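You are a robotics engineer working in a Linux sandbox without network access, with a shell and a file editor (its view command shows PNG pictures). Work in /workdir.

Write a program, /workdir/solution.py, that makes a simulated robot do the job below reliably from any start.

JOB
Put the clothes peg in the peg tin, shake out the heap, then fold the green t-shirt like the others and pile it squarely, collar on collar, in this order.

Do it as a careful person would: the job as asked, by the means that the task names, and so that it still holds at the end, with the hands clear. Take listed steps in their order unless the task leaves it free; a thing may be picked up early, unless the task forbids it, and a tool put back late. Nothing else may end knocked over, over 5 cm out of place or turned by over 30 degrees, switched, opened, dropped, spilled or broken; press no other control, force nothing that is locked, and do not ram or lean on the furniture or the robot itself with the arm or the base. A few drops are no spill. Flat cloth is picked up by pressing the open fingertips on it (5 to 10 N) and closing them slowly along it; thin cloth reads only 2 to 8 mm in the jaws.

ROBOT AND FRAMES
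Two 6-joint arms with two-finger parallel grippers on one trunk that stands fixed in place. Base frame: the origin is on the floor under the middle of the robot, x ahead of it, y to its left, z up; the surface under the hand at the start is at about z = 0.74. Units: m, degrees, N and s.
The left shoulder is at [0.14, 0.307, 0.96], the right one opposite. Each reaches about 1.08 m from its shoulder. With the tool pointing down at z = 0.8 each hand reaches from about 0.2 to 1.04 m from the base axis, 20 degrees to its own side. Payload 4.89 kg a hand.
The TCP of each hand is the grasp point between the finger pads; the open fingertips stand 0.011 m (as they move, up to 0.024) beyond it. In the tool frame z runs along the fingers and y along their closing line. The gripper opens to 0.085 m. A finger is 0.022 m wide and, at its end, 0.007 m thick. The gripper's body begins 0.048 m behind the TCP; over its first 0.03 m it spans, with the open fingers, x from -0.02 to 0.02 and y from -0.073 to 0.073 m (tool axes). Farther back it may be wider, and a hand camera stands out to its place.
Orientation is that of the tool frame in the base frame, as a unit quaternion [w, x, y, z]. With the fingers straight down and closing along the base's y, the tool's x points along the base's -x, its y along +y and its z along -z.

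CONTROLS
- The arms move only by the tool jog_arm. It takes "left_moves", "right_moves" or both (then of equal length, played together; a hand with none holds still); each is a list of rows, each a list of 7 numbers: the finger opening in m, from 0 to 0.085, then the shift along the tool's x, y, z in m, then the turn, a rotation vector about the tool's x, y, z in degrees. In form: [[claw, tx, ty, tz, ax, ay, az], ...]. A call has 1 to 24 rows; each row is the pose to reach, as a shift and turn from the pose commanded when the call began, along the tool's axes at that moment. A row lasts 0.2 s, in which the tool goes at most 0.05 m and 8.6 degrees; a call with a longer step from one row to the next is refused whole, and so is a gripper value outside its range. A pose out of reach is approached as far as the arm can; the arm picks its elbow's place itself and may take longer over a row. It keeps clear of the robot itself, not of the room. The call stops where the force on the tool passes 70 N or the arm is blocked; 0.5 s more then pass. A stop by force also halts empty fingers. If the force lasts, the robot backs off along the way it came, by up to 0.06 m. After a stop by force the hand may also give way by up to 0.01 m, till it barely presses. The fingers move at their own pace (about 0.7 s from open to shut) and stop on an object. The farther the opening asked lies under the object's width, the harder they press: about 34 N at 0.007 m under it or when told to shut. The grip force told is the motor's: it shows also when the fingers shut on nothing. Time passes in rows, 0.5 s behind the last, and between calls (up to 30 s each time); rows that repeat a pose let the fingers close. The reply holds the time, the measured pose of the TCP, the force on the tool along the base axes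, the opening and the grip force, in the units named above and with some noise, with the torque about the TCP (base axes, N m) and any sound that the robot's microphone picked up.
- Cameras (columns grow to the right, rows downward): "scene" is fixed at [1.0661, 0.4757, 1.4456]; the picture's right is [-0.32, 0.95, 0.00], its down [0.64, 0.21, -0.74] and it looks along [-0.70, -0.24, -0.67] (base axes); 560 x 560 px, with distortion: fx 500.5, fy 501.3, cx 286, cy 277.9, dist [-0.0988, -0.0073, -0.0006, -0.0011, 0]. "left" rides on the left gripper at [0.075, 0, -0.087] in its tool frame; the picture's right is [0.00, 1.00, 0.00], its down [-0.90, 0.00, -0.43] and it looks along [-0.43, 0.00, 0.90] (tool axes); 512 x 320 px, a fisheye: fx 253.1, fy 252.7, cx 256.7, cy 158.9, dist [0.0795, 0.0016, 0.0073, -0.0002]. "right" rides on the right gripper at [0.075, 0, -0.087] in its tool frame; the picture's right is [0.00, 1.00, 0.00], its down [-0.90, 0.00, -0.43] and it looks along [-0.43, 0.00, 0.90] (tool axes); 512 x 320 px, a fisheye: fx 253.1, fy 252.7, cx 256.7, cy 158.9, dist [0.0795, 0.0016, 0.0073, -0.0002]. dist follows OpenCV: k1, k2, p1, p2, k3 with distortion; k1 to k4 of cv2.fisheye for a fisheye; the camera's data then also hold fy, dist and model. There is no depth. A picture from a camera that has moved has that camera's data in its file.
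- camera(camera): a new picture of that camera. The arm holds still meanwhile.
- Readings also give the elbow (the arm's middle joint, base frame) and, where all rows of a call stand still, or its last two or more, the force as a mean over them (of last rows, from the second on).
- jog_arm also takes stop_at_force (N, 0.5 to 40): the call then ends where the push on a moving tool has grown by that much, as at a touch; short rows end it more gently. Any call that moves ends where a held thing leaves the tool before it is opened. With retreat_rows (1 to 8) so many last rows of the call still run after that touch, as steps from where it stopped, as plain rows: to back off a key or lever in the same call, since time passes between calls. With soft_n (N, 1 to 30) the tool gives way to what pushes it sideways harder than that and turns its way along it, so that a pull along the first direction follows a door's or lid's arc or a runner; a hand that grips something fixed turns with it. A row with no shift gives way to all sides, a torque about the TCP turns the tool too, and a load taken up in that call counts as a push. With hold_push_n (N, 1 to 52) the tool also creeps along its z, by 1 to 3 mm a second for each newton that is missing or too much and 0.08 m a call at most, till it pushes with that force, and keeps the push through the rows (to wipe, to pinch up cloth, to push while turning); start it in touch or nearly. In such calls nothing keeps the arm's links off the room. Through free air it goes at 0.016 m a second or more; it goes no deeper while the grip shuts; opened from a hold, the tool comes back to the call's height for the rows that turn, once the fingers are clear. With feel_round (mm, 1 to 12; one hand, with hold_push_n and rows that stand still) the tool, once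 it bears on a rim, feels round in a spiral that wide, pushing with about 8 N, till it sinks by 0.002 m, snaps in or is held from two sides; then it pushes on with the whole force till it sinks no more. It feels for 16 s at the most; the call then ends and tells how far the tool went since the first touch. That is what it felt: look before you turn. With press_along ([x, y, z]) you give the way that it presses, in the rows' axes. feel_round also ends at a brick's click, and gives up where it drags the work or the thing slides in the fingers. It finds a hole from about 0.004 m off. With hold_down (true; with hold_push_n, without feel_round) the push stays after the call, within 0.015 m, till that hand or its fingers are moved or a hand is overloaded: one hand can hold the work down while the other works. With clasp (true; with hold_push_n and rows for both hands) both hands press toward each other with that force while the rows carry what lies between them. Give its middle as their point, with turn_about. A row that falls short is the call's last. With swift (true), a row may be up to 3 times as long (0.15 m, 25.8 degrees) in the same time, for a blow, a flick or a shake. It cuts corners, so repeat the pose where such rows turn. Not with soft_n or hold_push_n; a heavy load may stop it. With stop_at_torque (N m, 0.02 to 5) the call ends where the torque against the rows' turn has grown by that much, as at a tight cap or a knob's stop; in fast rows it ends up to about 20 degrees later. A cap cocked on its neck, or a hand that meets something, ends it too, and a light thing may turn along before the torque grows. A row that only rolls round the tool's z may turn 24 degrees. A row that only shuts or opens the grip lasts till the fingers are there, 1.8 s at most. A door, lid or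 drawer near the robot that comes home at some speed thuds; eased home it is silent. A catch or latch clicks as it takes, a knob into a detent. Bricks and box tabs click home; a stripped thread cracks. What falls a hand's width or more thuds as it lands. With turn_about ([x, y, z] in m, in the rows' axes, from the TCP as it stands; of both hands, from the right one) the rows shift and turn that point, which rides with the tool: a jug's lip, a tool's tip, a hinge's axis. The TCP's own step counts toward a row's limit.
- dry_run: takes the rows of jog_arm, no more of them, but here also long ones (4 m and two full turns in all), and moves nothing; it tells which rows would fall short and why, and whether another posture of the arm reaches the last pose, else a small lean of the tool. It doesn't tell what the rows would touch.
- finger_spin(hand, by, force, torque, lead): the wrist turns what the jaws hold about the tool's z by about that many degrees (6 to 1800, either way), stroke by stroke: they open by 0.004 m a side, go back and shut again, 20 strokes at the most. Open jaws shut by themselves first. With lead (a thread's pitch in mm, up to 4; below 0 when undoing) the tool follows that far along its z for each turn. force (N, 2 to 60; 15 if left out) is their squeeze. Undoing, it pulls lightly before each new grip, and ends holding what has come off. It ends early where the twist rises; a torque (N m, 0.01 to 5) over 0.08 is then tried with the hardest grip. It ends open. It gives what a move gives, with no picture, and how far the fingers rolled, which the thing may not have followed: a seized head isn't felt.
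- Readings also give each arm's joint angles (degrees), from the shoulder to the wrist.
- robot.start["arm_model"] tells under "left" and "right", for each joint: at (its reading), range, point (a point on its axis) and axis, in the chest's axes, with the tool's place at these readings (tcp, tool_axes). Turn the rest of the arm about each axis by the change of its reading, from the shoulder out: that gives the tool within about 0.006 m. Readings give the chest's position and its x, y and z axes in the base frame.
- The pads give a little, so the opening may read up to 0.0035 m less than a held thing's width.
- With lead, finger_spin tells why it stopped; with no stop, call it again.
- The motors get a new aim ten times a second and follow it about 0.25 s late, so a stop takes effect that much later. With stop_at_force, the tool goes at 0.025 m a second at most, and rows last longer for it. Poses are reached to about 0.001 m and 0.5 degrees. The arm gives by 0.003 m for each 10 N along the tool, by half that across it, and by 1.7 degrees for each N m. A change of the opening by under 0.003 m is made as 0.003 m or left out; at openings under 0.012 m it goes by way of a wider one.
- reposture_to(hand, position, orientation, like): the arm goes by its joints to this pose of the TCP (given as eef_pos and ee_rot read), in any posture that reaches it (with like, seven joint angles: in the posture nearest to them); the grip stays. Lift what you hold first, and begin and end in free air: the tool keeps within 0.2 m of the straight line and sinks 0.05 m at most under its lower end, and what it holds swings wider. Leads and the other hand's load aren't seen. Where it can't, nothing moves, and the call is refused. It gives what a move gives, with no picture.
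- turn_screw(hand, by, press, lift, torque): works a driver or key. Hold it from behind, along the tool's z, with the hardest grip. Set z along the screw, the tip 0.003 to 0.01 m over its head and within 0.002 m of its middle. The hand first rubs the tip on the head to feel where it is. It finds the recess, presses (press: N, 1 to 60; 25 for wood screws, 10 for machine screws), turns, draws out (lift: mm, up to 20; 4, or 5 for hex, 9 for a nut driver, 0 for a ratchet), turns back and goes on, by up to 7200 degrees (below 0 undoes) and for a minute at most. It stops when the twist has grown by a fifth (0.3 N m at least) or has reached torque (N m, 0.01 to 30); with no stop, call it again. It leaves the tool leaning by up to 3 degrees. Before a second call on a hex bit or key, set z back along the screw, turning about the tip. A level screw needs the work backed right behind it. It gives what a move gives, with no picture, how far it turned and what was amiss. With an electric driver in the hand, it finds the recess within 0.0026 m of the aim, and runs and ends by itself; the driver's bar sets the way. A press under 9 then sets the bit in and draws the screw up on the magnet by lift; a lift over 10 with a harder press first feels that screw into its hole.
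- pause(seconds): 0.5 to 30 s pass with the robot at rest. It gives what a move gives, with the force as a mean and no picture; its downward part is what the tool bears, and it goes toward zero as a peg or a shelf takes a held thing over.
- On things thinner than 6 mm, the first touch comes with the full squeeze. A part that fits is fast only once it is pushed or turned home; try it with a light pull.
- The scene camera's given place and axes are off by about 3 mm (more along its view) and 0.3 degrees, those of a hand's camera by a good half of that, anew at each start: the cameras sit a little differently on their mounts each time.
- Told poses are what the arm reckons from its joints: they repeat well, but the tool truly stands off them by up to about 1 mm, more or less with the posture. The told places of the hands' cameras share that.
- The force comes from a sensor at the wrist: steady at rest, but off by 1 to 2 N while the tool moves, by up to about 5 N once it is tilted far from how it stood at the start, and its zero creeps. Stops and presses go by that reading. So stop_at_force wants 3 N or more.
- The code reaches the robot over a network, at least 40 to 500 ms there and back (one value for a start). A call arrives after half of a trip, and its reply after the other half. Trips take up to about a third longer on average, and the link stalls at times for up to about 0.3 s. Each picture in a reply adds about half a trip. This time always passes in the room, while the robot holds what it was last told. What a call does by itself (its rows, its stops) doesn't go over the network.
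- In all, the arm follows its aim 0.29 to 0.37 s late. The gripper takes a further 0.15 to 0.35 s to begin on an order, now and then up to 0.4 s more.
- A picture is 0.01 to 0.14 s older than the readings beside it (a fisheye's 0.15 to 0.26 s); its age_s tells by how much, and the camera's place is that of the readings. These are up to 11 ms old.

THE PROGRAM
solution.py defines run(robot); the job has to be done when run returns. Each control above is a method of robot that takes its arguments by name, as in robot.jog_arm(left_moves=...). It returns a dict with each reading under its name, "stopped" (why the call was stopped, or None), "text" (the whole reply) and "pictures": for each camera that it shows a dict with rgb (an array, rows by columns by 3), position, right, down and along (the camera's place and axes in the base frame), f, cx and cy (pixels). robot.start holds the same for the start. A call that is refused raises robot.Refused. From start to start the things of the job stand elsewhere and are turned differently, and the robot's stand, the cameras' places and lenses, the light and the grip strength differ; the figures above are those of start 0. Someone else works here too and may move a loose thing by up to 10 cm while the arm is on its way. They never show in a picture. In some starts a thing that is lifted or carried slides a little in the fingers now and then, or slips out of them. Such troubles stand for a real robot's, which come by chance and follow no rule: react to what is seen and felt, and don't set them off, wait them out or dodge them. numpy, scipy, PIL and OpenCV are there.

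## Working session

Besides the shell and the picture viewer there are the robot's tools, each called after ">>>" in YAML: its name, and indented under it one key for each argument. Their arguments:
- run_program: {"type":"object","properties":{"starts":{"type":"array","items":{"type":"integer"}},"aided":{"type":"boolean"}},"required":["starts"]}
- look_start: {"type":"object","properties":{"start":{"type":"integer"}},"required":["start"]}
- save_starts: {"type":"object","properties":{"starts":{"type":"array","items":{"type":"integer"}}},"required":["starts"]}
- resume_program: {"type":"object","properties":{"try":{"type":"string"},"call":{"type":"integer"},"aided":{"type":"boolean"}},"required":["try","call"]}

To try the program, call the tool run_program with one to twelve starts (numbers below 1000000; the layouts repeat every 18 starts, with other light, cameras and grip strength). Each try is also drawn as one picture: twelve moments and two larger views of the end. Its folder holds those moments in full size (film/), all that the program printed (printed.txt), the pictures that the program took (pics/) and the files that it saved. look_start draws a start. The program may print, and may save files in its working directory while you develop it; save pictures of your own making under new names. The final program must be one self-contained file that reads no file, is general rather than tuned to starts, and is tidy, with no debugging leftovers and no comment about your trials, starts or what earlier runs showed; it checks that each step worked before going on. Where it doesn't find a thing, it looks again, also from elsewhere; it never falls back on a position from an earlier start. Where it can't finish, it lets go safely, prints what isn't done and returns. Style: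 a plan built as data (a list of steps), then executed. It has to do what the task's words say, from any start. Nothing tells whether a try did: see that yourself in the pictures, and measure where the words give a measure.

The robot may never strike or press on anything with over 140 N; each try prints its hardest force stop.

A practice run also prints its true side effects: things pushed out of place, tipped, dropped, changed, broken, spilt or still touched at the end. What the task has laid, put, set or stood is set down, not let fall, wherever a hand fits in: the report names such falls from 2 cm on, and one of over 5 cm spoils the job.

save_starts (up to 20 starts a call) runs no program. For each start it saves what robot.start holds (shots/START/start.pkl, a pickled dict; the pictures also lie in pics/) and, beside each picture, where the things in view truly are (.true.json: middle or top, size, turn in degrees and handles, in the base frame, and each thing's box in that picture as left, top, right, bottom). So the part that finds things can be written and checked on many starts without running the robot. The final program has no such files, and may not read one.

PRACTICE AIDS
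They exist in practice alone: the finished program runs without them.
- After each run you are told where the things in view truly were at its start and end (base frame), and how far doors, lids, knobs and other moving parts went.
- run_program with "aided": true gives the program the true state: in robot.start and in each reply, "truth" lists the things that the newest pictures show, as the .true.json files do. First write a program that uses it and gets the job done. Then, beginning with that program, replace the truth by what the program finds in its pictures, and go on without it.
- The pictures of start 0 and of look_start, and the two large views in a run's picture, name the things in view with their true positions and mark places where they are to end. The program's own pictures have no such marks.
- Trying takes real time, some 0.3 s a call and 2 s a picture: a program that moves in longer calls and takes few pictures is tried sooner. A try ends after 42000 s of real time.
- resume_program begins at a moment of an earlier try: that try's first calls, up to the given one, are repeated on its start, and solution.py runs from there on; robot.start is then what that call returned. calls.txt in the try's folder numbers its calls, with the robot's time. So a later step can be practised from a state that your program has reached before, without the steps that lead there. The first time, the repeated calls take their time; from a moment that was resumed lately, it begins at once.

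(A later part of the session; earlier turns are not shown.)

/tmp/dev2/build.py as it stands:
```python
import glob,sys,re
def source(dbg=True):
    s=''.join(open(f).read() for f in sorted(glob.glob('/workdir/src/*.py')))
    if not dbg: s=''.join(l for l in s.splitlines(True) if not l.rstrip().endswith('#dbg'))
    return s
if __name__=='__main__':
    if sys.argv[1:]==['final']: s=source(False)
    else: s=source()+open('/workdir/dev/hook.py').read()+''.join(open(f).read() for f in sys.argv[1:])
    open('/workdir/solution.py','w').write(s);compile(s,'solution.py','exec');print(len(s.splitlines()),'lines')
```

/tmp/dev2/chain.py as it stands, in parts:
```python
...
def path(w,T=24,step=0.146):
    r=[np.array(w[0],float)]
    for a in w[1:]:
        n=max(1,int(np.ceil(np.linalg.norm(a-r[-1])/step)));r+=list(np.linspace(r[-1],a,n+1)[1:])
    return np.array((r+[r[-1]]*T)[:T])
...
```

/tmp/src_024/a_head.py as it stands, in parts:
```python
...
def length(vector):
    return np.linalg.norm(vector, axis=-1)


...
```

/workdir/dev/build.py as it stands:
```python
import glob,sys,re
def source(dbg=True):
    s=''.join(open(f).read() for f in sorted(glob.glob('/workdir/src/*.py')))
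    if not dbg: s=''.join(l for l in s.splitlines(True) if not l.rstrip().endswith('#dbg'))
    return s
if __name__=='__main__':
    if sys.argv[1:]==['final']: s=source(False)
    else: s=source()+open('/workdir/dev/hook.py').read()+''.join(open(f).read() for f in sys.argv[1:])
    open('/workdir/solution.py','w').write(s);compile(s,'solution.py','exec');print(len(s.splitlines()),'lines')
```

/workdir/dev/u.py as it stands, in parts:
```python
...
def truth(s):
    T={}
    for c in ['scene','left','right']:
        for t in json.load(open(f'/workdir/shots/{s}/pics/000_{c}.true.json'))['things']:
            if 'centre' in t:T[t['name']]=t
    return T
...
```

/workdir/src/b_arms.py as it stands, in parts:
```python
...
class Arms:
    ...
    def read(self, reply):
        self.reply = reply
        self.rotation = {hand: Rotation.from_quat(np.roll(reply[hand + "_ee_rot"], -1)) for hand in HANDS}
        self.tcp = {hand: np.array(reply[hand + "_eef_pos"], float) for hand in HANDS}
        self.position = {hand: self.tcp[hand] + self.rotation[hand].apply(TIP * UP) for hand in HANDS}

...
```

```bash
cd /workdir/dev && cat > pg.py <<'EOF'
from u import *
import collections
R=collections.defaultdict(collections.Counter)
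for d in glob.glob('/workdir/shots/*'):
    n=int(os.path.basename(d));T=truth(n)
    if 'clothes peg' in T:
        p=T['clothes peg']['centre'];R[n%18][(round(p[0],2),round(p[1],2),round(float(np.hypot(p[0]-.06,p[1]-.42)),2))]+=1
for k in sorted(R):print(k,dict(R[k]))
# moves by someone else
for d in sorted(glob.glob('/workdir/runs/0*')):
    if not os.path.exists(d+'/truth.txt') or d.split('/')[-1][:3] in('021',): continue
    P=[eval(x) for x in re.findall(r"'clothes peg', 'centre': (\[.*?\])",open(d+'/truth.txt').read())]
    P=np.array(P)
    if len(P)<2: continue
    k=np.nonzero(length(P[:,:2]-P[0,:2])>0.02)[0]
    if len(k) and abs(P[k[0],2]-P[0,2])<0.002 and not d.split('/')[-1][:3]=='027': print(d[14:],P[0,:2],P[k[0],:2]-P[0,:2])
EOF
python3 pg.py
```

```text
0 {(0.52, 0.35, 0.46): 3}
1 {(0.34, 0.17, 0.37): 3, (0.28, 0.22, 0.3): 9, (0.27, 0.32, 0.24): 1}
2 {(0.39, 0.28, 0.36): 3}
3 {(0.69, 0.37, 0.63): 3}
4 {(0.51, 0.24, 0.48): 3}
5 {(0.54, 0.27, 0.51): 3}
6 {(0.41, 0.26, 0.38): 3}
7 {(0.34, 0.35, 0.29): 3}
8 {(0.53, 0.29, 0.48): 3}
9 {(0.35, 0.38, 0.29): 3}
10 {(0.36, 0.36, 0.31): 4}
11 {(0.32, 0.27, 0.3): 4}
12 {(0.32, 0.28, 0.29): 4}
13 {(0.35, 0.22, 0.35): 5, (0.31, 0.17, 0.36): 3, (0.3, 0.27, 0.28): 1}
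14 {(0.34, 0.29, 0.31): 2, (0.33, -0.07, 0.56): 5, (0.35, 0.19, 0.37): 1}
15 {(0.45, 0.28, 0.41): 3}
16 {(0.37, 0.26, 0.35): 3}
17 {(0.41, 0.26, 0.38): 3}
009_start14 [ 0.33  -0.065] [ 0.069 -0.06 ]
009_start3 [0.687 0.372] [-0.026 -0.063]
010_start7 [0.345 0.351] [ 0.061 -0.03 ]
013_start0 [0.515 0.351] [-0.038  0.015]
013_start12 [0.319 0.279] [0.168 0.027]
013_start14 [ 0.33  -0.065] [ 0.054 -0.038]
013_start2 [0.394 0.279] [-0.011 -0.019]
013_start4 [0.506 0.237] [ 0.02 -0.03]
014_start10 [0.361 0.359] [ 0.054 -0.03 ]
014_start13 [0.309 0.166] [0.069 0.039]
014_start14 [ 0.33  -0.065] [-0.041  0.018]
014_start16 [0.374 0.257] [ 0.003 -0.062]
014_start3 [0.687 0.372] [-0.006  0.024]
018_start4 [0.506 0.237] [0.069 0.015]
020_start1 [0.281 0.218] [0.005 0.026]
020_start13 [0.309 0.166] [0.033 0.092]
020_start3 [0.687 0.372] [0.01  0.055]
020_start4 [0.506 0.237] [-0.031  0.044]
020_start5 [0.544 0.269] [0.019 0.038]
020_start6 [0.409 0.261] [-0.025  0.046]
020_start7 [0.345 0.351] [0.052 0.095]
020_start8 [0.527 0.295] [0.011 0.017]
022_start19 [0.281 0.218] [ 0.026 -0.081]
022_start57 [0.687 0.372] [ 0.056 -0.077]
024_start73 [0.272 0.318] [-0.021  0.   ]
```

```bash
cd /workdir && wc -l src/* && cat src/a_head.py src/b_arms.py
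```

```text
   94 src/a_head.py
  233 src/b_arms.py
  357 src/c_see.py
  770 src/e_job.py
   46 src/z_plan.py
 1500 total
"""Puts the peg in its tin, shakes out the green t-shirt, folds it and lays it on the pile.

The shirt is opened with the help of gravity: hanging from anywhere, its lowest point is a corner, and
from corner to corner the hands work their way to the hem. Each fold is made by pinching the shirt at
both ends of the crease, lifting it and laying it down again; the last one is laid straight on the pile.
Lengths are in metres and angles in degrees.
"""
import re
from collections import namedtuple
from contextlib import suppress
from itertools import chain, product

import cv2
import numpy as np
from scipy import ndimage
from scipy.optimize import least_squares
from scipy.spatial.transform import Rotation

HANDS = ("left", "right")
SIDE = {"left": 1.0, "right": -1.0}
OTHER = {"left": "right", "right": "left"}
OPEN, PEG_GRIP, SHUT = 0.085, 0.006, 0.0
UP = np.array([0.0, 0.0, 1.0])
ROUGH_TABLE_HEIGHT = 0.74
TIN_WIDTH, TIN_HEIGHT = 0.1, 0.04
SHIRT_LENGTH, SHIRT_WIDTH, SHIRT_DIAGONAL, SHIRT_AREA = 0.68, 0.47, 0.8, 0.35
PRINT_TO_COLLAR = 0.232
INSET = 0.025
SQUARE = np.array([[1, 1], [-1, 1], [-1, -1], [1, -1]]) / 2


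class Setback(Exception):
    """A step didn't bring about what it should."""


# ---------------------------------------------------------------- plane geometry

def heading(angle):
    return np.array([np.cos(np.radians(angle)), np.sin(np.radians(angle))])


def bearing(vector):
    return np.degrees(np.arctan2(vector[1], vector[0]))


def wrap(angle, period=360.0):
    return (angle + period / 2) % period - period / 2


def length(vector):
    return np.linalg.norm(vector, axis=-1)


def unit(vector):
    return vector / (length(vector)[..., None] + 1e-12)


class Frame:
    """An origin and a direction in the plane of the table."""

    def __init__(self, origin, angle):
        self.origin = np.array(origin, float)
        self.angle = float(angle)
        self.axes = np.array([heading(angle), heading(angle + 90)])

    def base(self, local):
        return self.origin + np.asarray(local, float) @ self.axes

    def local(self, base):
        return (np.asarray(base, float)[..., :2] - self.origin) @ self.axes.T


def bounding_box(points):
    """The smallest rectangle round the points: its frame, with x along the long side, and its size."""
    middle, size, angle = cv2.minAreaRect((points * 1000).astype(np.float32))
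    return Frame(np.array(middle) / 1000, angle + 90 * (size[1] > size[0])), np.sort(size)[::-1] / 1000


def extreme(points, direction):
    """The middle of the points that lie farthest in a direction."""
    reach = points @ direction
    return points[reach > reach.max() - 0.005].mean(0)


def upright_grid(frame, foot, height):
    """A grid of points in the upright plane through a frame's x axis."""
    along, up = np.meshgrid(np.linspace(-0.2, 0.2, 81), np.linspace(foot, foot + height, 191))
    return np.dstack([frame.origin + along[..., None] * frame.axes[0], up])


def along_lines(corners, spacing=0.01):
    corners = np.asarray(corners, float)
    return np.vstack([np.linspace(a, b, max(2, int(length(b - a) / spacing) + 1))
                      for a, b in zip(corners, corners[1:])])


# ---------------------------------------------------------------- arms

TIP = 0.024
Goal = namedtuple("Goal", "position rotation opening", defaults=(None, None, None))
Pace = namedtuple("Pace", "step turn")
GENTLE, STEADY, BRISK, FLING = Pace(0.025, 8), Pace(0.045, 8), Pace(0.09, 20), Pace(0.146, 25)


def pointing_down(yaw=0.0, pitch=0.0, roll=0.0):
    """At yaw 0 the fingers close along y; pitch swings them ahead and roll to the left."""
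    return Rotation.from_euler("yxz", [-pitch, roll, yaw], degrees=True) * Rotation.from_quat([0, 1, 0, 0])


class Reach:
    """What one arm can reach, and how far its tool has to lean for that."""

    SIDE_OFFSET, WRIST_LINK, TOOL_LENGTH = 0.134, 0.1, 0.242 + TIP
    SPAN, WRIST_CLEARANCE = (0.17, 0.802), 0.29
    LEANS = np.radians(np.arange(-40.0, 100.1, 1.0))

    def __init__(self, start, hand):
        self.side = SIDE[hand]
        self.shoulder = np.add(start["chest position"], start["arm_model"][hand]["point"][0])

    def azimuth(self, points):
        """The direction of the arm's plane, in radians, with the wrist over these points."""
        offset = np.asarray(points)[..., :2] - self.shoulder[:2]
        return (np.arctan2(offset[..., 1], offset[..., 0])
                + self.side * np.arcsin(np.minimum(1, self.SIDE_OFFSET / length(offset))))

    def yaw(self, goal):
        """The tool's yaw, counted so that the wrist never passes its stop between two such yaws."""
        middle = np.degrees(self.azimuth(goal.position))
        return middle + wrap(bearing(goal.rotation.apply([0, 1, 0])) - 90 - middle)

    def across(self, points):
        angle = self.azimuth(points)
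        return np.stack([-np.sin(angle), np.cos(angle), np.zeros_like(angle)], -1)

    def lean(self, points, rotations, table):
        """The rotations, leant as little as the arm needs, and how far each point stays out of reach."""
        axis = -self.across(points)[:, None]
        wished = rotations.apply(UP).reshape(-1, 1, 3)
        cos, sin = np.cos(self.LEANS)[:, None], np.sin(self.LEANS)[:, None]
        tool = wished * cos + np.cross(axis, wished) * sin + axis * (axis * wished).sum(-1)[..., None] * (1 - cos)
        wrist = points[:, None] - self.TOOL_LENGTH * tool
        across = self.across(wrist)
        forearm_end = wrist - self.WRIST_LINK * unit(np.cross(tool, across))
        arm = forearm_end - self.shoulder
        span = length(arm - across * (arm * across).sum(-1)[..., None])
        miss = np.maximum(0, np.maximum(span - self.SPAN[1], self.SPAN[0] - span))
        miss += np.maximum(0, self.WRIST_CLEARANCE - length((wrist - self.shoulder)[..., :2]))
        miss += 5 * np.maximum(0, table + 0.19 - forearm_end[..., 2])
        best = np.argmin(miss + 0.01 * np.abs(self.LEANS), axis=1)
        leant = Rotation.from_rotvec(axis[:, 0] * self.LEANS[best, None]) * rotations
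        return leant, miss[np.arange(len(best)), best]


class Arms:
    """Moves both hands through goals in the base frame. A hand's position is the tip of its shut fingers."""

    def __init__(self, robot):
        self.robot = robot
        self.table = ROUGH_TABLE_HEIGHT
        self.reach = {hand: Reach(robot.start, hand) for hand in HANDS}
        self.read(robot.start)
        self.wished = dict(self.rotation)
        self.opening = {hand: min(OPEN, self.gap(hand)) for hand in HANDS}

    def read(self, reply):
        self.reply = reply
        self.rotation = {hand: Rotation.from_quat(np.roll(reply[hand + "_ee_rot"], -1)) for hand in HANDS}
        self.tcp = {hand: np.array(reply[hand + "_eef_pos"], float) for hand in HANDS}
        self.position = {hand: self.tcp[hand] + self.rotation[hand].apply(TIP * UP) for hand in HANDS}

    def gap(self, hand):
        return self.reply[hand + "_finger_gap"]

    def force(self, hand):
        return np.array(self.reply.get(hand + "_mean force", self.reply[hand + "_ft_force"]), float)

    def holds(self, hand):
        return self.opening[hand] == SHUT and 0.0006 < self.gap(hand) < 0.03

    def shortfall(self, hand, points):
        return self.reach[hand].lean(np.reshape(points, (-1, 3)), pointing_down(), self.table)[1]

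    def must_lean(self, hand, goal):
        leant = self.reach[hand].lean(goal.position[None], goal.rotation, self.table)[0]
        return (leant * goal.rotation.inv()).magnitude()[0] > 0.01

    def upright_margin(self, hand, places):
        """How much farther out than these places the hand could still stand upright on the table."""
        return 0.91 - length(places[..., :2] - self.reach[hand].shoulder[:2])

    def elbow_room(self, left, right):
        """How far the nearer hand stays from the arm that reaches past it."""
        return np.max([((left - right)[..., :2] * self.reach[hand].across(place)[..., :2]).sum(-1)
                       for hand, place in zip(HANDS, (left, right))], axis=0)

    def easy_yaw(self, hand, point, yaw, period=180.0, coming_turn=0.0):
        """Of the yaws that come to the same for the fingers, one that leaves the wrist room for a coming turn
        and rather has the camera away from the other hand."""
        outward = np.clip(65 - abs(coming_turn) / 2, 0, 25) * SIDE[hand]
        middle = np.degrees(self.reach[hand].azimuth(point)) - outward - coming_turn / 2
        return middle + wrap(yaw - middle, period)

    def leg_rows(self, starts, goals, pace, least):
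        """Rows along one straight leg, spaced so that no hand goes or turns faster than the pace."""
        def poses(hand, parts):
            start, goal, reach = starts[hand], goals[hand], self.reach[hand]
            points = start.position + parts[:, None] * (goal.position - start.position)
            spin = np.radians(reach.yaw(goal) - reach.yaw(start)) * UP
            tilt = ((Rotation.from_rotvec(spin) * start.rotation).inv() * goal.rotation).as_rotvec()
            spins, tilts = (Rotation.from_rotvec(parts[:, None] * turn) for turn in (spin, tilt))
            turns = reach.lean(points, spins * start.rotation * tilts, self.table)[0]
            return points - turns.apply(TIP * UP), turns

        fine = np.linspace(0, 1, 21)
        effort = np.full(len(fine) - 1, least / (len(fine) - 1))
        for hand in starts:
            points, turns = poses(hand, fine)
            effort = np.max([effort, length(np.diff(points, axis=0)) / pace.step,
                             np.degrees((turns[:-1].inv() * turns[1:]).magnitude()) / pace.turn], axis=0)
        effort = np.r_[0, np.cumsum(effort)]
        parts = np.interp(np.linspace(0, effort[-1], int(np.ceil(effort[-1] - 1e-6)) + 1)[1:], effort, fine)
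        return {hand: list(zip(*poses(hand, parts), np.interp(parts, [0, 1], [starts[hand].opening,
                                                                             goals[hand].opening])))
                for hand in starts}

    def tracks(self, legs, pace):
        """The rows of each hand that the legs move, and the goals at which they end."""
        now = {hand: Goal(self.position[hand], self.wished[hand], self.opening[hand])
               for hand in HANDS if any(hand in leg for leg in legs)}
        tracks = {hand: [] for hand in now}
        for leg in legs:
            goals = {hand: Goal(*(old if new is None else new for old, new in zip(now[hand], leg.get(hand, Goal()))))
                     for hand in now}
            for hand, rows in self.leg_rows(now, goals, leg.get("pace", pace), leg.get("rows", 1)).items():
                tracks[hand] += rows
            now = goals
        return tracks, now

    def foresee(self, *legs):
        """What the robot would say to these legs; nothing moves."""
        tracks = self.tracks(legs, FLING)[0]
        return self.robot.dry_run(**{hand + "_moves": self.jog_rows(hand, rows[:24], True)
                                     for hand, rows in tracks.items()})["text"]

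    def move(self, *legs, pace=BRISK, **options):
        """Each leg maps hands to goals; it may also give its own "pace" and its least number of "rows".
        Tells whether a force that was asked for has stopped the move."""
        tracks, goals = self.tracks(legs, pace)
        if any(leg.get("pace", pace).step > STEADY.step for leg in legs):
            options["swift"] = True
        while any(tracks.values()):
            moves = {hand + "_moves": self.jog_rows(hand, rows[:24], "swift" in options)
                     for hand, rows in tracks.items()}
            self.read(self.robot.jog_arm(**moves, **options))
            fell_short = re.search(r"as far as the arm can: row (\d+)", self.reply["text"])
            hindered = map(float, re.findall(r"would meet [^;]*; short by (\d+\.?\d*) m", self.reply["text"]))
            stopped = "the robot is in its own way" if max(hindered, default=0) > 0.05 else self.reply["stopped"]
            done = max(1, int(fell_short[1])) if fell_short else 24
            self.opening.update({hand: rows[:done][-1][2] for hand, rows in tracks.items()})
            tracks = {hand: rows[done:] for hand, rows in tracks.items() if not stopped}
        if "stop_at_force" in options:
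            return bool(self.reply["stopped"])
        miss = max(length(goal.position - self.position[hand]) for hand, goal in goals.items())
        if stopped or miss > 0.1:
            self.wished.update({hand: self.rotation[hand] for hand in goals})
            raise Setback("a move was cut short: " + (stopped or "the arm can't get there"))
        self.wished.update({hand: goal.rotation for hand, goal in goals.items()})
        return False

    def jog_rows(self, hand, poses, swift):
        """Poses of the TCP as rows of jog_arm, held within its limits for one row."""
        longest, widest = (0.149, np.radians(25.5)) if swift else (0.0495, np.radians(8.5))
        position, rotation = self.tcp[hand], self.rotation[hand]
        back = rotation.inv()
        rows = []
        for point, turn, opening in poses:
            shift, swing = point - position, (rotation.inv() * turn).as_rotvec()
            position = position + shift * min(1, longest / (length(shift) + 1e-12))
            rotation = rotation * Rotation.from_rotvec(swing * min(1, widest / (length(swing) + 1e-12)))
            rows.append([float(opening)] + back.apply(position - self.tcp[hand]).tolist()
                        + (back * rotation).as_rotvec(degrees=True).tolist())
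        return rows

    def shifted(self, hands, shift, opening=None):
        return {hand: Goal(self.position[hand] + shift, None, opening) for hand in hands}

    def touch_down(self, hand, depth):
        """Lowers a hand till it touches; gives the height of what it touches."""
        if not self.move(self.shifted([hand], -depth * UP), pace=Pace(0.003, 8), stop_at_force=4):
            raise Setback("the hand found nothing to touch")
        dip = np.abs(self.rotation[hand].inv().apply(UP)) @ [0.011, self.gap(hand) / 2 + 0.007, 0]
        return self.position[hand][2] + drawn_back(self.gap(hand)) - dip


def drawn_back(opening):
    """How far the fingertips draw back toward the wrist as they open."""
    return np.interp(opening, [0.02, 0.04, 0.06, 0.075, OPEN], [0, 0.0015, 0.005, 0.009, 0.013])


class Hold:
    """Both hands with the shirt between them. They keep their grips on it wherever they carry it."""

    def __init__(self, arms, angle=None):
        line = (arms.position["left"] - arms.position["right"])[:2]
        back = Rotation.from_euler("z", 90 - bearing(line) if angle is None else -angle, degrees=True)
        self.arms, self.width, self.pitch = arms, length(line), 0.0
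        self.grips = {hand: back * arms.wished[hand] for hand in HANDS}

    def at(self, frame, x, height, slack=0.0, opening=None, **timing):
        """The leg that brings the hands to both sides of a frame's x axis, at a height over the table."""
        turn = Rotation.from_euler("yz", [-self.pitch, frame.angle], degrees=True)
        return {hand: Goal(np.r_[frame.base([x, SIDE[hand] * (self.width - slack) / 2]), self.arms.table + height],
                           turn * self.grips[hand], opening) for hand in HANDS} | timing

    def release(self, frame, x, height, sweep):
        """The legs that open both hands and lift them off, brushing the pinched edge over by the sweep along x."""
        return [self.at(frame, x, height, opening=0.035), {"rows": 3}, self.at(frame, x + sweep, height + 0.01),
                self.at(frame, x + sweep, height + 0.05), self.at(frame, x, height + 0.13, pace=STEADY)]

    def farthest(self, frame, x, height):
        """As much of the way to x as both arms can go."""
        while any(self.arms.shortfall(hand, goal.position)[0] for hand, goal in self.at(frame, x, height).items()):
            if frame.base([x, 0])[0] < 0.5:
                break
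            x -= 0.01
        return x
```

```bash
cd /workdir && cat src/c_see.py
```

```text
# ---------------------------------------------------------------- pictures

OPEN_FINGERS = np.array([[0, 300], [48, 250], [105, 246], [148, 190], [175, 192], [177, 235], [160, 305], [352, 305],
                         [335, 235], [338, 190], [364, 189], [410, 245], [465, 247], [511, 300], [511, 319], [0, 319]])
FINGERS_FIRST_ROW = 160
GLARE = np.log(215)


def grown(mask, pixels):
    disc = cv2.getStructuringElement(cv2.MORPH_ELLIPSE, (2 * pixels + 1,) * 2)
    return cv2.dilate(mask.astype(np.uint8), disc) > 0


def shrunk(mask, pixels):
    return ~grown(~mask, pixels)


def patches(mask, least=1):
    """The connected parts of a mask, the largest first."""
    _, labels, stats, _ = cv2.connectedComponentsWithStats(mask.astype(np.uint8))
    areas = stats[1:, cv2.CC_STAT_AREA]
    return [labels == index + 1 for index in np.argsort(-areas)[:20] if areas[index] >= least]


class View:
    """A picture with its camera. Colours are told apart by the ratios green : red and blue : green."""

    def __init__(self, picture, fingers_open=True, tints=None):
        self.tints = tints
        self.rgb = np.asarray(picture["rgb"], np.float32)
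        self.eye = np.array(picture["position"], float)
        self.axes = np.array([picture["right"], picture["down"], picture["along"]], float)
        self.focal = np.array([picture["f"], picture.get("fy", picture["f"])])
        self.middle = np.array([picture["cx"], picture["cy"]])
        self.dist = np.array(picture.get("dist", np.zeros(5)), float)
        self.fisheye = picture.get("model") == "fisheye"
        red, green, blue = np.moveaxis(np.log(cv2.GaussianBlur(self.rgb, (0, 0), 0.8) + 6), -1, 0)
        self.greenness, self.blueness, self.lightness = green - red, blue - green, red
        self.redness = self.blueness / 3 - self.greenness
        self.clear = np.ones(red.shape, np.float32)
        if self.fisheye and fingers_open:
            cv2.fillPoly(self.clear, [OPEN_FINGERS], 0)
        elif self.fisheye:
            self.clear[FINGERS_FIRST_ROW:] = 0

    def project(self, points):
        """The pixels of points in the base frame; far outside where the lens doesn't see them."""
        x, y, z = np.moveaxis(((points - self.eye) @ self.axes.T).astype(np.float32), -1, 0)
        k = self.dist.tolist()
        if self.fisheye:
            radius = np.hypot(x, y) + 1e-9
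            angle = np.arctan2(radius, z)
            s = angle * angle
            scale = angle * (1 + s * (k[0] + s * (k[1] + s * (k[2] + s * k[3])))) / radius
            x, y, seen = x * scale, y * scale, angle < 1.3
        else:
            x, y = x / np.maximum(z, 1e-2), y / np.maximum(z, 1e-2)
            s = x * x + y * y
            scale = 1 + s * (k[0] + s * (k[1] + s * k[4]))
            x, y, seen = (x * scale + 2 * k[2] * x * y + k[3] * (s + 2 * x * x),
                          y * scale + k[2] * (s + 2 * y * y) + 2 * k[3] * x * y, s < 1.2)
        return np.where(seen[..., None], np.stack([x, y], -1) * self.focal + self.middle, -99).astype(np.float32)

    def shirt(self):
        """The pixels of green cloth."""
        share = (self.greenness - self.tints.table_greenness) / (self.tints.greenness - self.tints.table_greenness)
        possible = (self.blueness < self.tints.blueness + 0.21) & (self.lightness < GLARE)
        greyness = self.tints.greenness - self.greenness + self.blueness - self.tints.blueness
        core = grown(shrunk((share > 0.6) & (greyness < 0.3) & possible, 1), 1)
        return core | (grown(core, 1) & possible & (share > 0.4))

    def shirt_on(self, points):
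        """Those points of a grid that the largest piece of green cloth covers in the picture."""
        covered = cv2.remap(self.shirt() * self.clear, self.project(points), None, cv2.INTER_LINEAR) > 0.5
        return next((points[patch] for patch in patches(covered, 100)), None)

    def pile(self):
        """The pixels of blue things."""
        cool = self.greenness + self.blueness
        sure = shrunk((self.blueness > self.tints.blueness + 0.26)
                      & (cool > self.tints.greenness + self.tints.blueness + 0.08), 2)
        if sure.sum() < 50:
            return sure
        blueness, coolness = np.median(self.blueness[sure]), np.median(cool[sure])
        core = grown(shrunk((self.blueness > blueness - 0.15) & (cool > coolness - 0.25), 1), 1)
        return core | (grown(core, 1) & (cool > coolness - 0.5) & (self.blueness > blueness - 0.35))


class Chart:
    """Pictures laid flat on a level plane, in cells of equal size."""

    def __init__(self, views, height, middle, half_size, cell=0.0025):
        self.views, self.cell = views, cell
        self.corner = np.asarray(middle, float) - half_size
        rows, columns = (np.arange(int(2 * half / cell)) * cell for half in np.broadcast_to(half_size, 2))
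        self.grid = self.corner + np.stack(np.meshgrid(rows, columns, indexing="ij"), -1)
        points = np.dstack([self.grid, np.full(self.grid.shape[:2], height)])
        self.pixels = [view.project(points) for view in views]
        self.seen_by = self.layers(lambda view: view.clear) > 0.99
        self.seen = self.seen_by.any(0)
        distances = np.array([length(self.grid - view.eye[:2]) for view in views])
        self.nearest = np.argmin(distances + 10 * ~self.seen_by, axis=0)

    def layers(self, quantity):
        return np.array([cv2.remap(quantity(view).astype(np.float32), pixels, None, cv2.INTER_LINEAR)
                         for view, pixels in zip(self.views, self.pixels)])

    def of(self, quantity):
        """A quantity in each cell, taken from the camera that is most nearly over it."""
        return np.take_along_axis(self.layers(quantity), self.nearest[None], 0)[0] * self.seen

    def of_colours(self):
        """The logarithms of red, green and blue in each cell."""
        return np.log(np.dstack([self.of(lambda view: view.rgb[..., k]) for k in range(3)]) + 20)

    def mean_over(self, cells, offsets):
        """For each cell, the mean of the cells that lie at these offsets from it."""
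        steps = np.round(offsets / self.cell).astype(int)
        radius = np.abs(steps).max()
        kernel = np.zeros((2 * radius + 1,) * 2, np.float32)
        kernel[tuple((steps + radius).T)] = 1
        return cv2.filter2D(np.asarray(cells, np.float32), -1, kernel / kernel.sum(), borderType=cv2.BORDER_CONSTANT)

    def at(self, cells, points):
        index = np.moveaxis((np.asarray(points) - self.corner) / self.cell, -1, 0)
        return ndimage.map_coordinates(np.asarray(cells, np.float32), index, order=1, mode="nearest")

    def cells(self, distance):
        return max(1, int(round(distance / self.cell)))

    def area(self, mask):
        return mask.sum() * self.cell ** 2

    def against_surroundings(self, quantity):
        """For each picture, a quantity less its median over the neighbourhood; NaN where it isn't seen."""
        result = []
        for layer, seen in zip(self.layers(quantity), self.seen_by):
            if seen.any():
                stride = self.cells(0.015)
                coarse = ndimage.median_filter(np.where(seen, layer, np.median(layer[seen]))[::stride, ::stride], 15)
                layer = layer - cv2.resize(coarse, layer.shape[::-1])
            result.append(np.where(seen, layer, np.nan))
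        return np.array(result)

    def agreed(self, masks):
        """Where all pictures that see a place find the same, as they do only at about the plane's height."""
        near = [grown(mask, self.cells(0.012)) | ~seen for mask, seen in zip(masks, self.seen_by)]
        return np.all(near, axis=0) & np.take_along_axis(masks, self.nearest[None], 0)[0]

    def is_whole(self, mask):
        inside = np.zeros_like(mask)
        inside[1:-1, 1:-1] = self.seen[1:-1, 1:-1]
        return not (grown(mask, 2) & ~inside).any()


Tints = namedtuple("Tints", "greenness blueness table_greenness")


def find_heap(chart):
    """The greenest spot of a chart, and the colours that the shirt and the table have in its camera."""
    greenness, blueness = chart.of(lambda view: view.greenness), chart.of(lambda view: view.blueness)
    green = np.where(chart.seen, np.minimum(greenness, 0.35) - 1.5 * np.maximum(0, blueness + 0.06), -0.3)
    place = chart.grid.reshape(-1, 2)[cv2.blur(green, (chart.cells(0.13),) * 2).argmax()]
    distance = np.where(chart.seen, length(chart.grid - place), np.inf)
    heap, around = distance < 0.05, np.abs(distance - 0.18) < 0.04
    if not heap.any() or not around.any() or np.median(greenness[heap]) < np.median(greenness[around]) + 0.17:
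        return None, None
    return place, Tints(np.median(greenness[heap]), np.median(blueness[heap]), np.median(greenness[around]))


def find_peg(chart):
    """A slim red thing with nothing but table round it; its frame has x along it."""
    redness = chart.against_surroundings(lambda view: view.redness)
    strength = np.nan_to_num(np.take_along_axis(redness, chart.nearest[None], 0)[0])
    red = chart.agreed(redness > 0.09)
    found = []
    for patch in patches(grown(red, chart.cells(0.009))):
        peak = np.percentile(strength[patch & red], 90)
        frame, size = bounding_box(chart.grid[patch & (strength > 0.35 * peak)])
        rim = grown(patch, chart.cells(0.008)) & ~patch
        if 0.04 < size[0] < 0.095 and size[1] < 0.03 and chart.is_whole(patch):
            found.append((peak - 2 * np.abs(strength[rim]).mean() - 4 * abs(size[0] - 0.072), frame))
    score, frame = max(found, key=lambda entry: entry[0], default=(0, None))
    return frame if score > 0.03 else None


def find_tin(chart):
    """A yellow thing with a square rim and plain table round it."""
    colours = chart.of_colours()
    slopes = np.stack([ndimage.gaussian_filter(colours, [0.003 / chart.cell] * 2 + [0], order) / chart.cell
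                       for order in ([1, 0, 0], [0, 1, 0])], -1) * shrunk(chart.seen, 3)[..., None, None]
    square = SQUARE[[0, 1, 2, 3, 0]] * TIN_WIDTH
    busy = np.tanh(length(length(slopes)) / 20)
    yellow = chart.of(lambda view: (view.blueness < -0.33) & (view.greenness < 0.06))
    best = (0.2, None)
    for angle in range(0, 90, 5):
        frame = Frame([0, 0], angle)
        strengths = np.tanh(np.linalg.norm(slopes @ frame.axes.T.astype(np.float32), axis=2) / 20)
        lengthwise = strengths[..., 1] - strengths[..., 0]
        sides = [chart.mean_over(lengthwise * (-1) ** k, frame.base(np.linspace(*square[k:k + 2], 21)[3:-3]))
                 for k in range(4)]
        score = (np.min(sides, 0) + np.mean(sides, 0) - 1.5 * chart.mean_over(busy, along_lines(frame.base(1.7 * square)))
                 - (chart.mean_over(yellow, along_lines(frame.base(0.9 * square))) < 0.5))
        if score.max() > best[0]:
            best = (score.max(), Frame(chart.grid.reshape(-1, 2)[score.argmax()], angle))
    DBG('tin score', best[0])  #dbg
    return best[1]


def lies_in_tin(chart, tin):
    """Whether something as large as the peg, and much redder than the tin, lies within the rim and not across it."""
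    inside = np.abs(tin.local(chart.grid)).max(-1) < 0.43 * TIN_WIDTH
    redness = chart.of(lambda view: view.redness)
    for red in patches(inside & (redness > np.median(redness[inside]) + 0.3), 0.0004 / chart.cell ** 2):
        peg, size = bounding_box(chart.grid[red])
        ends = peg.base([[size[0] / 2, 0], [-size[0] / 2, 0]])
        DBG('red in tin', chart.area(red) * 1e4, np.abs(tin.local(ends)).max(-1))  #dbg
        return np.abs(tin.local(ends)).max(-1).min() < 0.4 * TIN_WIDTH
    return False


Pile = namedtuple("Pile", "frame length width")


def find_pile(chart):
    """The top shirt of the pile; its frame lies in its middle, with x toward the collar."""
    for patch in patches(chart.of(View.pile) > 0.5, 0.05 / chart.cell ** 2):
        points = chart.grid[patch]
        frame, size = bounding_box(points)
        if chart.area(patch) < 0.85 * size.prod() or not 1.15 < size[0] / size[1] < 1.6 or not chart.is_whole(patch):
            continue
        x, y = frame.local(points).T
        flanks = np.abs(np.abs(y) / size[1] - 0.45) < 0.02
        if np.ptp(x[flanks]) / 2 + x[flanks].min() > 0:
            frame, x, y = Frame(frame.origin, frame.angle + 180), -x, -y
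        stations = np.linspace(-0.4, 0.3, 15) * size[0]
        edges = np.array([[f(y[np.abs(x - station) < 0.005]) for f in (np.min, np.max)] for station in stations])
        slope, offset = np.polyfit(stations, edges.mean(1), 1)
        frame = Frame(frame.base([0, offset]), frame.angle + np.degrees(slope))
        x = frame.local(points)[:, 0]
        return Pile(Frame(frame.base([(x.min() + x.max()) / 2, 0]), frame.angle), np.ptp(x), np.median(np.diff(edges)))
    return None


def find_table_edge(chart, things):
    """The table's near edge: the sharpest straight change of colour between the robot and the things."""
    colours = [chart.of(lambda view: view.greenness), chart.of(lambda view: view.blueness)]
    depths, best = np.arange(-0.16, -0.008, 0.004), (-1, None)
    for angle in np.arange(-25, 25.1, 1.0):
        local = Frame([0, 0], angle).local(things)
        frame = Frame(local[:, 0].min() * heading(angle), angle)
        line = np.stack(np.meshgrid(depths, np.linspace(local[:, 1].min(), local[:, 1].max(), 40), indexing="ij"), -1)
        inner, outer = frame.base(line + [0.007, 0]), frame.base(line - [0.007, 0])
        seen = (chart.at(chart.seen, inner) > 0.99) & (chart.at(chart.seen, outer) > 0.99)
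        steps = [np.clip(chart.at(colour, inner) - chart.at(colour, outer), -0.12, 0.12) * seen for colour in colours]
        score = np.hypot(*np.mean(steps, axis=2))
        if score.max() > best[0]:
            best = (score.max(), Frame(frame.base([depths[score.argmax()], 0]), angle))
    return best[1]


class Outline:
    """The green shirt as it is seen from above."""

    def __init__(self, chart):
        self.chart = chart
        self.green = chart.of(View.shirt) > 0.5
        parts = patches(shrunk(grown(self.green, 2), 2), 0.001 / chart.cell ** 2)
        if not parts:
            raise Setback("the green t-shirt isn't in view")
        self.mask = ndimage.binary_fill_holes(parts[0])
        self.points = chart.grid[self.mask]
        self.middle = self.points.mean(0)
        self.area = chart.area(self.mask)
        inside, outside = (cv2.distanceTransform(mask.astype(np.uint8), cv2.DIST_L2, 5)
                           for mask in (self.mask, ~self.mask))
        self.depths = cv2.GaussianBlur(inside - outside, (0, 0), 1) * chart.cell

    def depth(self, points):
        """How far points lie inside the outline; negative outside."""
        return self.chart.at(self.depths, points)

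    def tip(self, angle, leeway):
        """Where to pinch the corner that sticks out most sharply toward an angle, and the way that it points."""
        ends = np.array([extreme(self.points, heading(angle + turn)) for turn in np.linspace(-leeway, leeway, 11)])
        reach = ends @ heading(angle)
        ends = ends[reach > reach.max() - 0.05]
        end = ends[np.minimum(length(ends[:, None] - ends), 0.05).sum(1).argmin()]
        outward = unit(end - self.points[length(self.points - end) < 0.06].mean(0))
        return Frame(end - INSET * outward, bearing(outward))

    def corners(self, angle, depth=0.2):
        """The left and the right corner of the end that lies toward an angle."""
        reach = self.points @ heading(angle)
        return [extreme(self.points[reach > reach.max() - depth], heading(angle + turn)) for turn in (45, -45)]

    def is_square_end(self, left, right):
        """Whether the outline runs straight between two corners and turns off squarely at both."""
        side = 0.08 * heading(bearing(left - right) + 90)
        astray = np.abs(self.depth(along_lines([left + side, left, right, right + side]))).max()
        DBG('hem?', length(left - right), astray)  #dbg
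        return astray < 0.05

    def chest_print(self):
        """The light, thin strokes of the print on the shirt's front, as points; None if they don't show."""
        lightness = self.chart.of(lambda view: view.lightness)
        inner = self.depths > 0.012
        disc = cv2.getStructuringElement(cv2.MORPH_ELLIPSE, (self.chart.cells(0.05),) * 2)
        background = np.maximum(cv2.morphologyEx(lightness, cv2.MORPH_OPEN, disc), np.median(lightness[inner]))
        strokes = inner & (lightness > background + 0.45)
        for patch in patches(grown(strokes, self.chart.cells(0.018))):
            if self.chart.area(strokes & patch) > 0.0008:
                return self.chart.grid[strokes & patch]
        return None

    def cuts(self, frame, axis, stations):
        """Where lines across one axis of a frame enter and leave the outline; NaN where they miss it."""
        local = frame.local(self.points)
        cuts = [local[np.abs(local[:, axis] - station) < 0.004, 1 - axis] for station in stations]
        return np.array([[cut.min(), cut.max()] if len(cut) else [np.nan] * 2 for cut in cuts])


Body = namedtuple("Body", "frame width is_square collar")


def find_body(outline, angle):
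    """The shirt's body: a straight hem, lying against an angle, between two parallel sides.
    The frame stands in the middle of the hem, with x along the body.
    The collar's x is told from the chest print; it is None unless the front is up."""
    right, left = outline.corners(angle + 180)
    frame = Frame((left + right) / 2, bearing(left - right) - 90)
    stations = np.linspace(0.1, 0.45, 12) * SHIRT_LENGTH
    sides = outline.cuts(frame, 0, stations)
    if np.isnan(sides).any():
        return None
    slope, offset = np.polyfit(stations, sides.mean(1), 1)
    frame = Frame(frame.base([0, offset]), frame.angle + np.degrees(np.arctan(slope)))
    sides = outline.cuts(frame, 0, stations)
    width = np.median(np.diff(sides))
    stations = np.linspace(-0.4, 0.4, 61) * width
    hem = outline.cuts(frame, 1, stations)[:, 0]
    if np.isnan(hem).any() or not 0.6 < width / SHIRT_WIDTH < 1.12:
        return None
    skew, start = np.polyfit(stations, hem, 1)
    frame = Frame(frame.base([start, 0]), frame.angle)
    roughness = max(np.ptp(sides, axis=0).max(), np.ptp(hem - skew * stations))
    is_square = 0.9 < width / SHIRT_WIDTH < 1.08 and roughness < 0.04 and abs(skew) < 0.12
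    strokes = outline.chest_print()
    DBG('body', width, skew, roughness)  #dbg
    if strokes is None:
        return Body(frame, width, is_square, None)
    chest, size = bounding_box(strokes)
    x, y = frame.local(chest.origin)
    DBG('print', x, y, size, wrap(chest.angle - 90 - frame.angle, 180))  #dbg
    return Body(frame, width, is_square and abs(y) < 0.025 and 0.08 < size[1] < 0.115, x + PRINT_TO_COLLAR)
```

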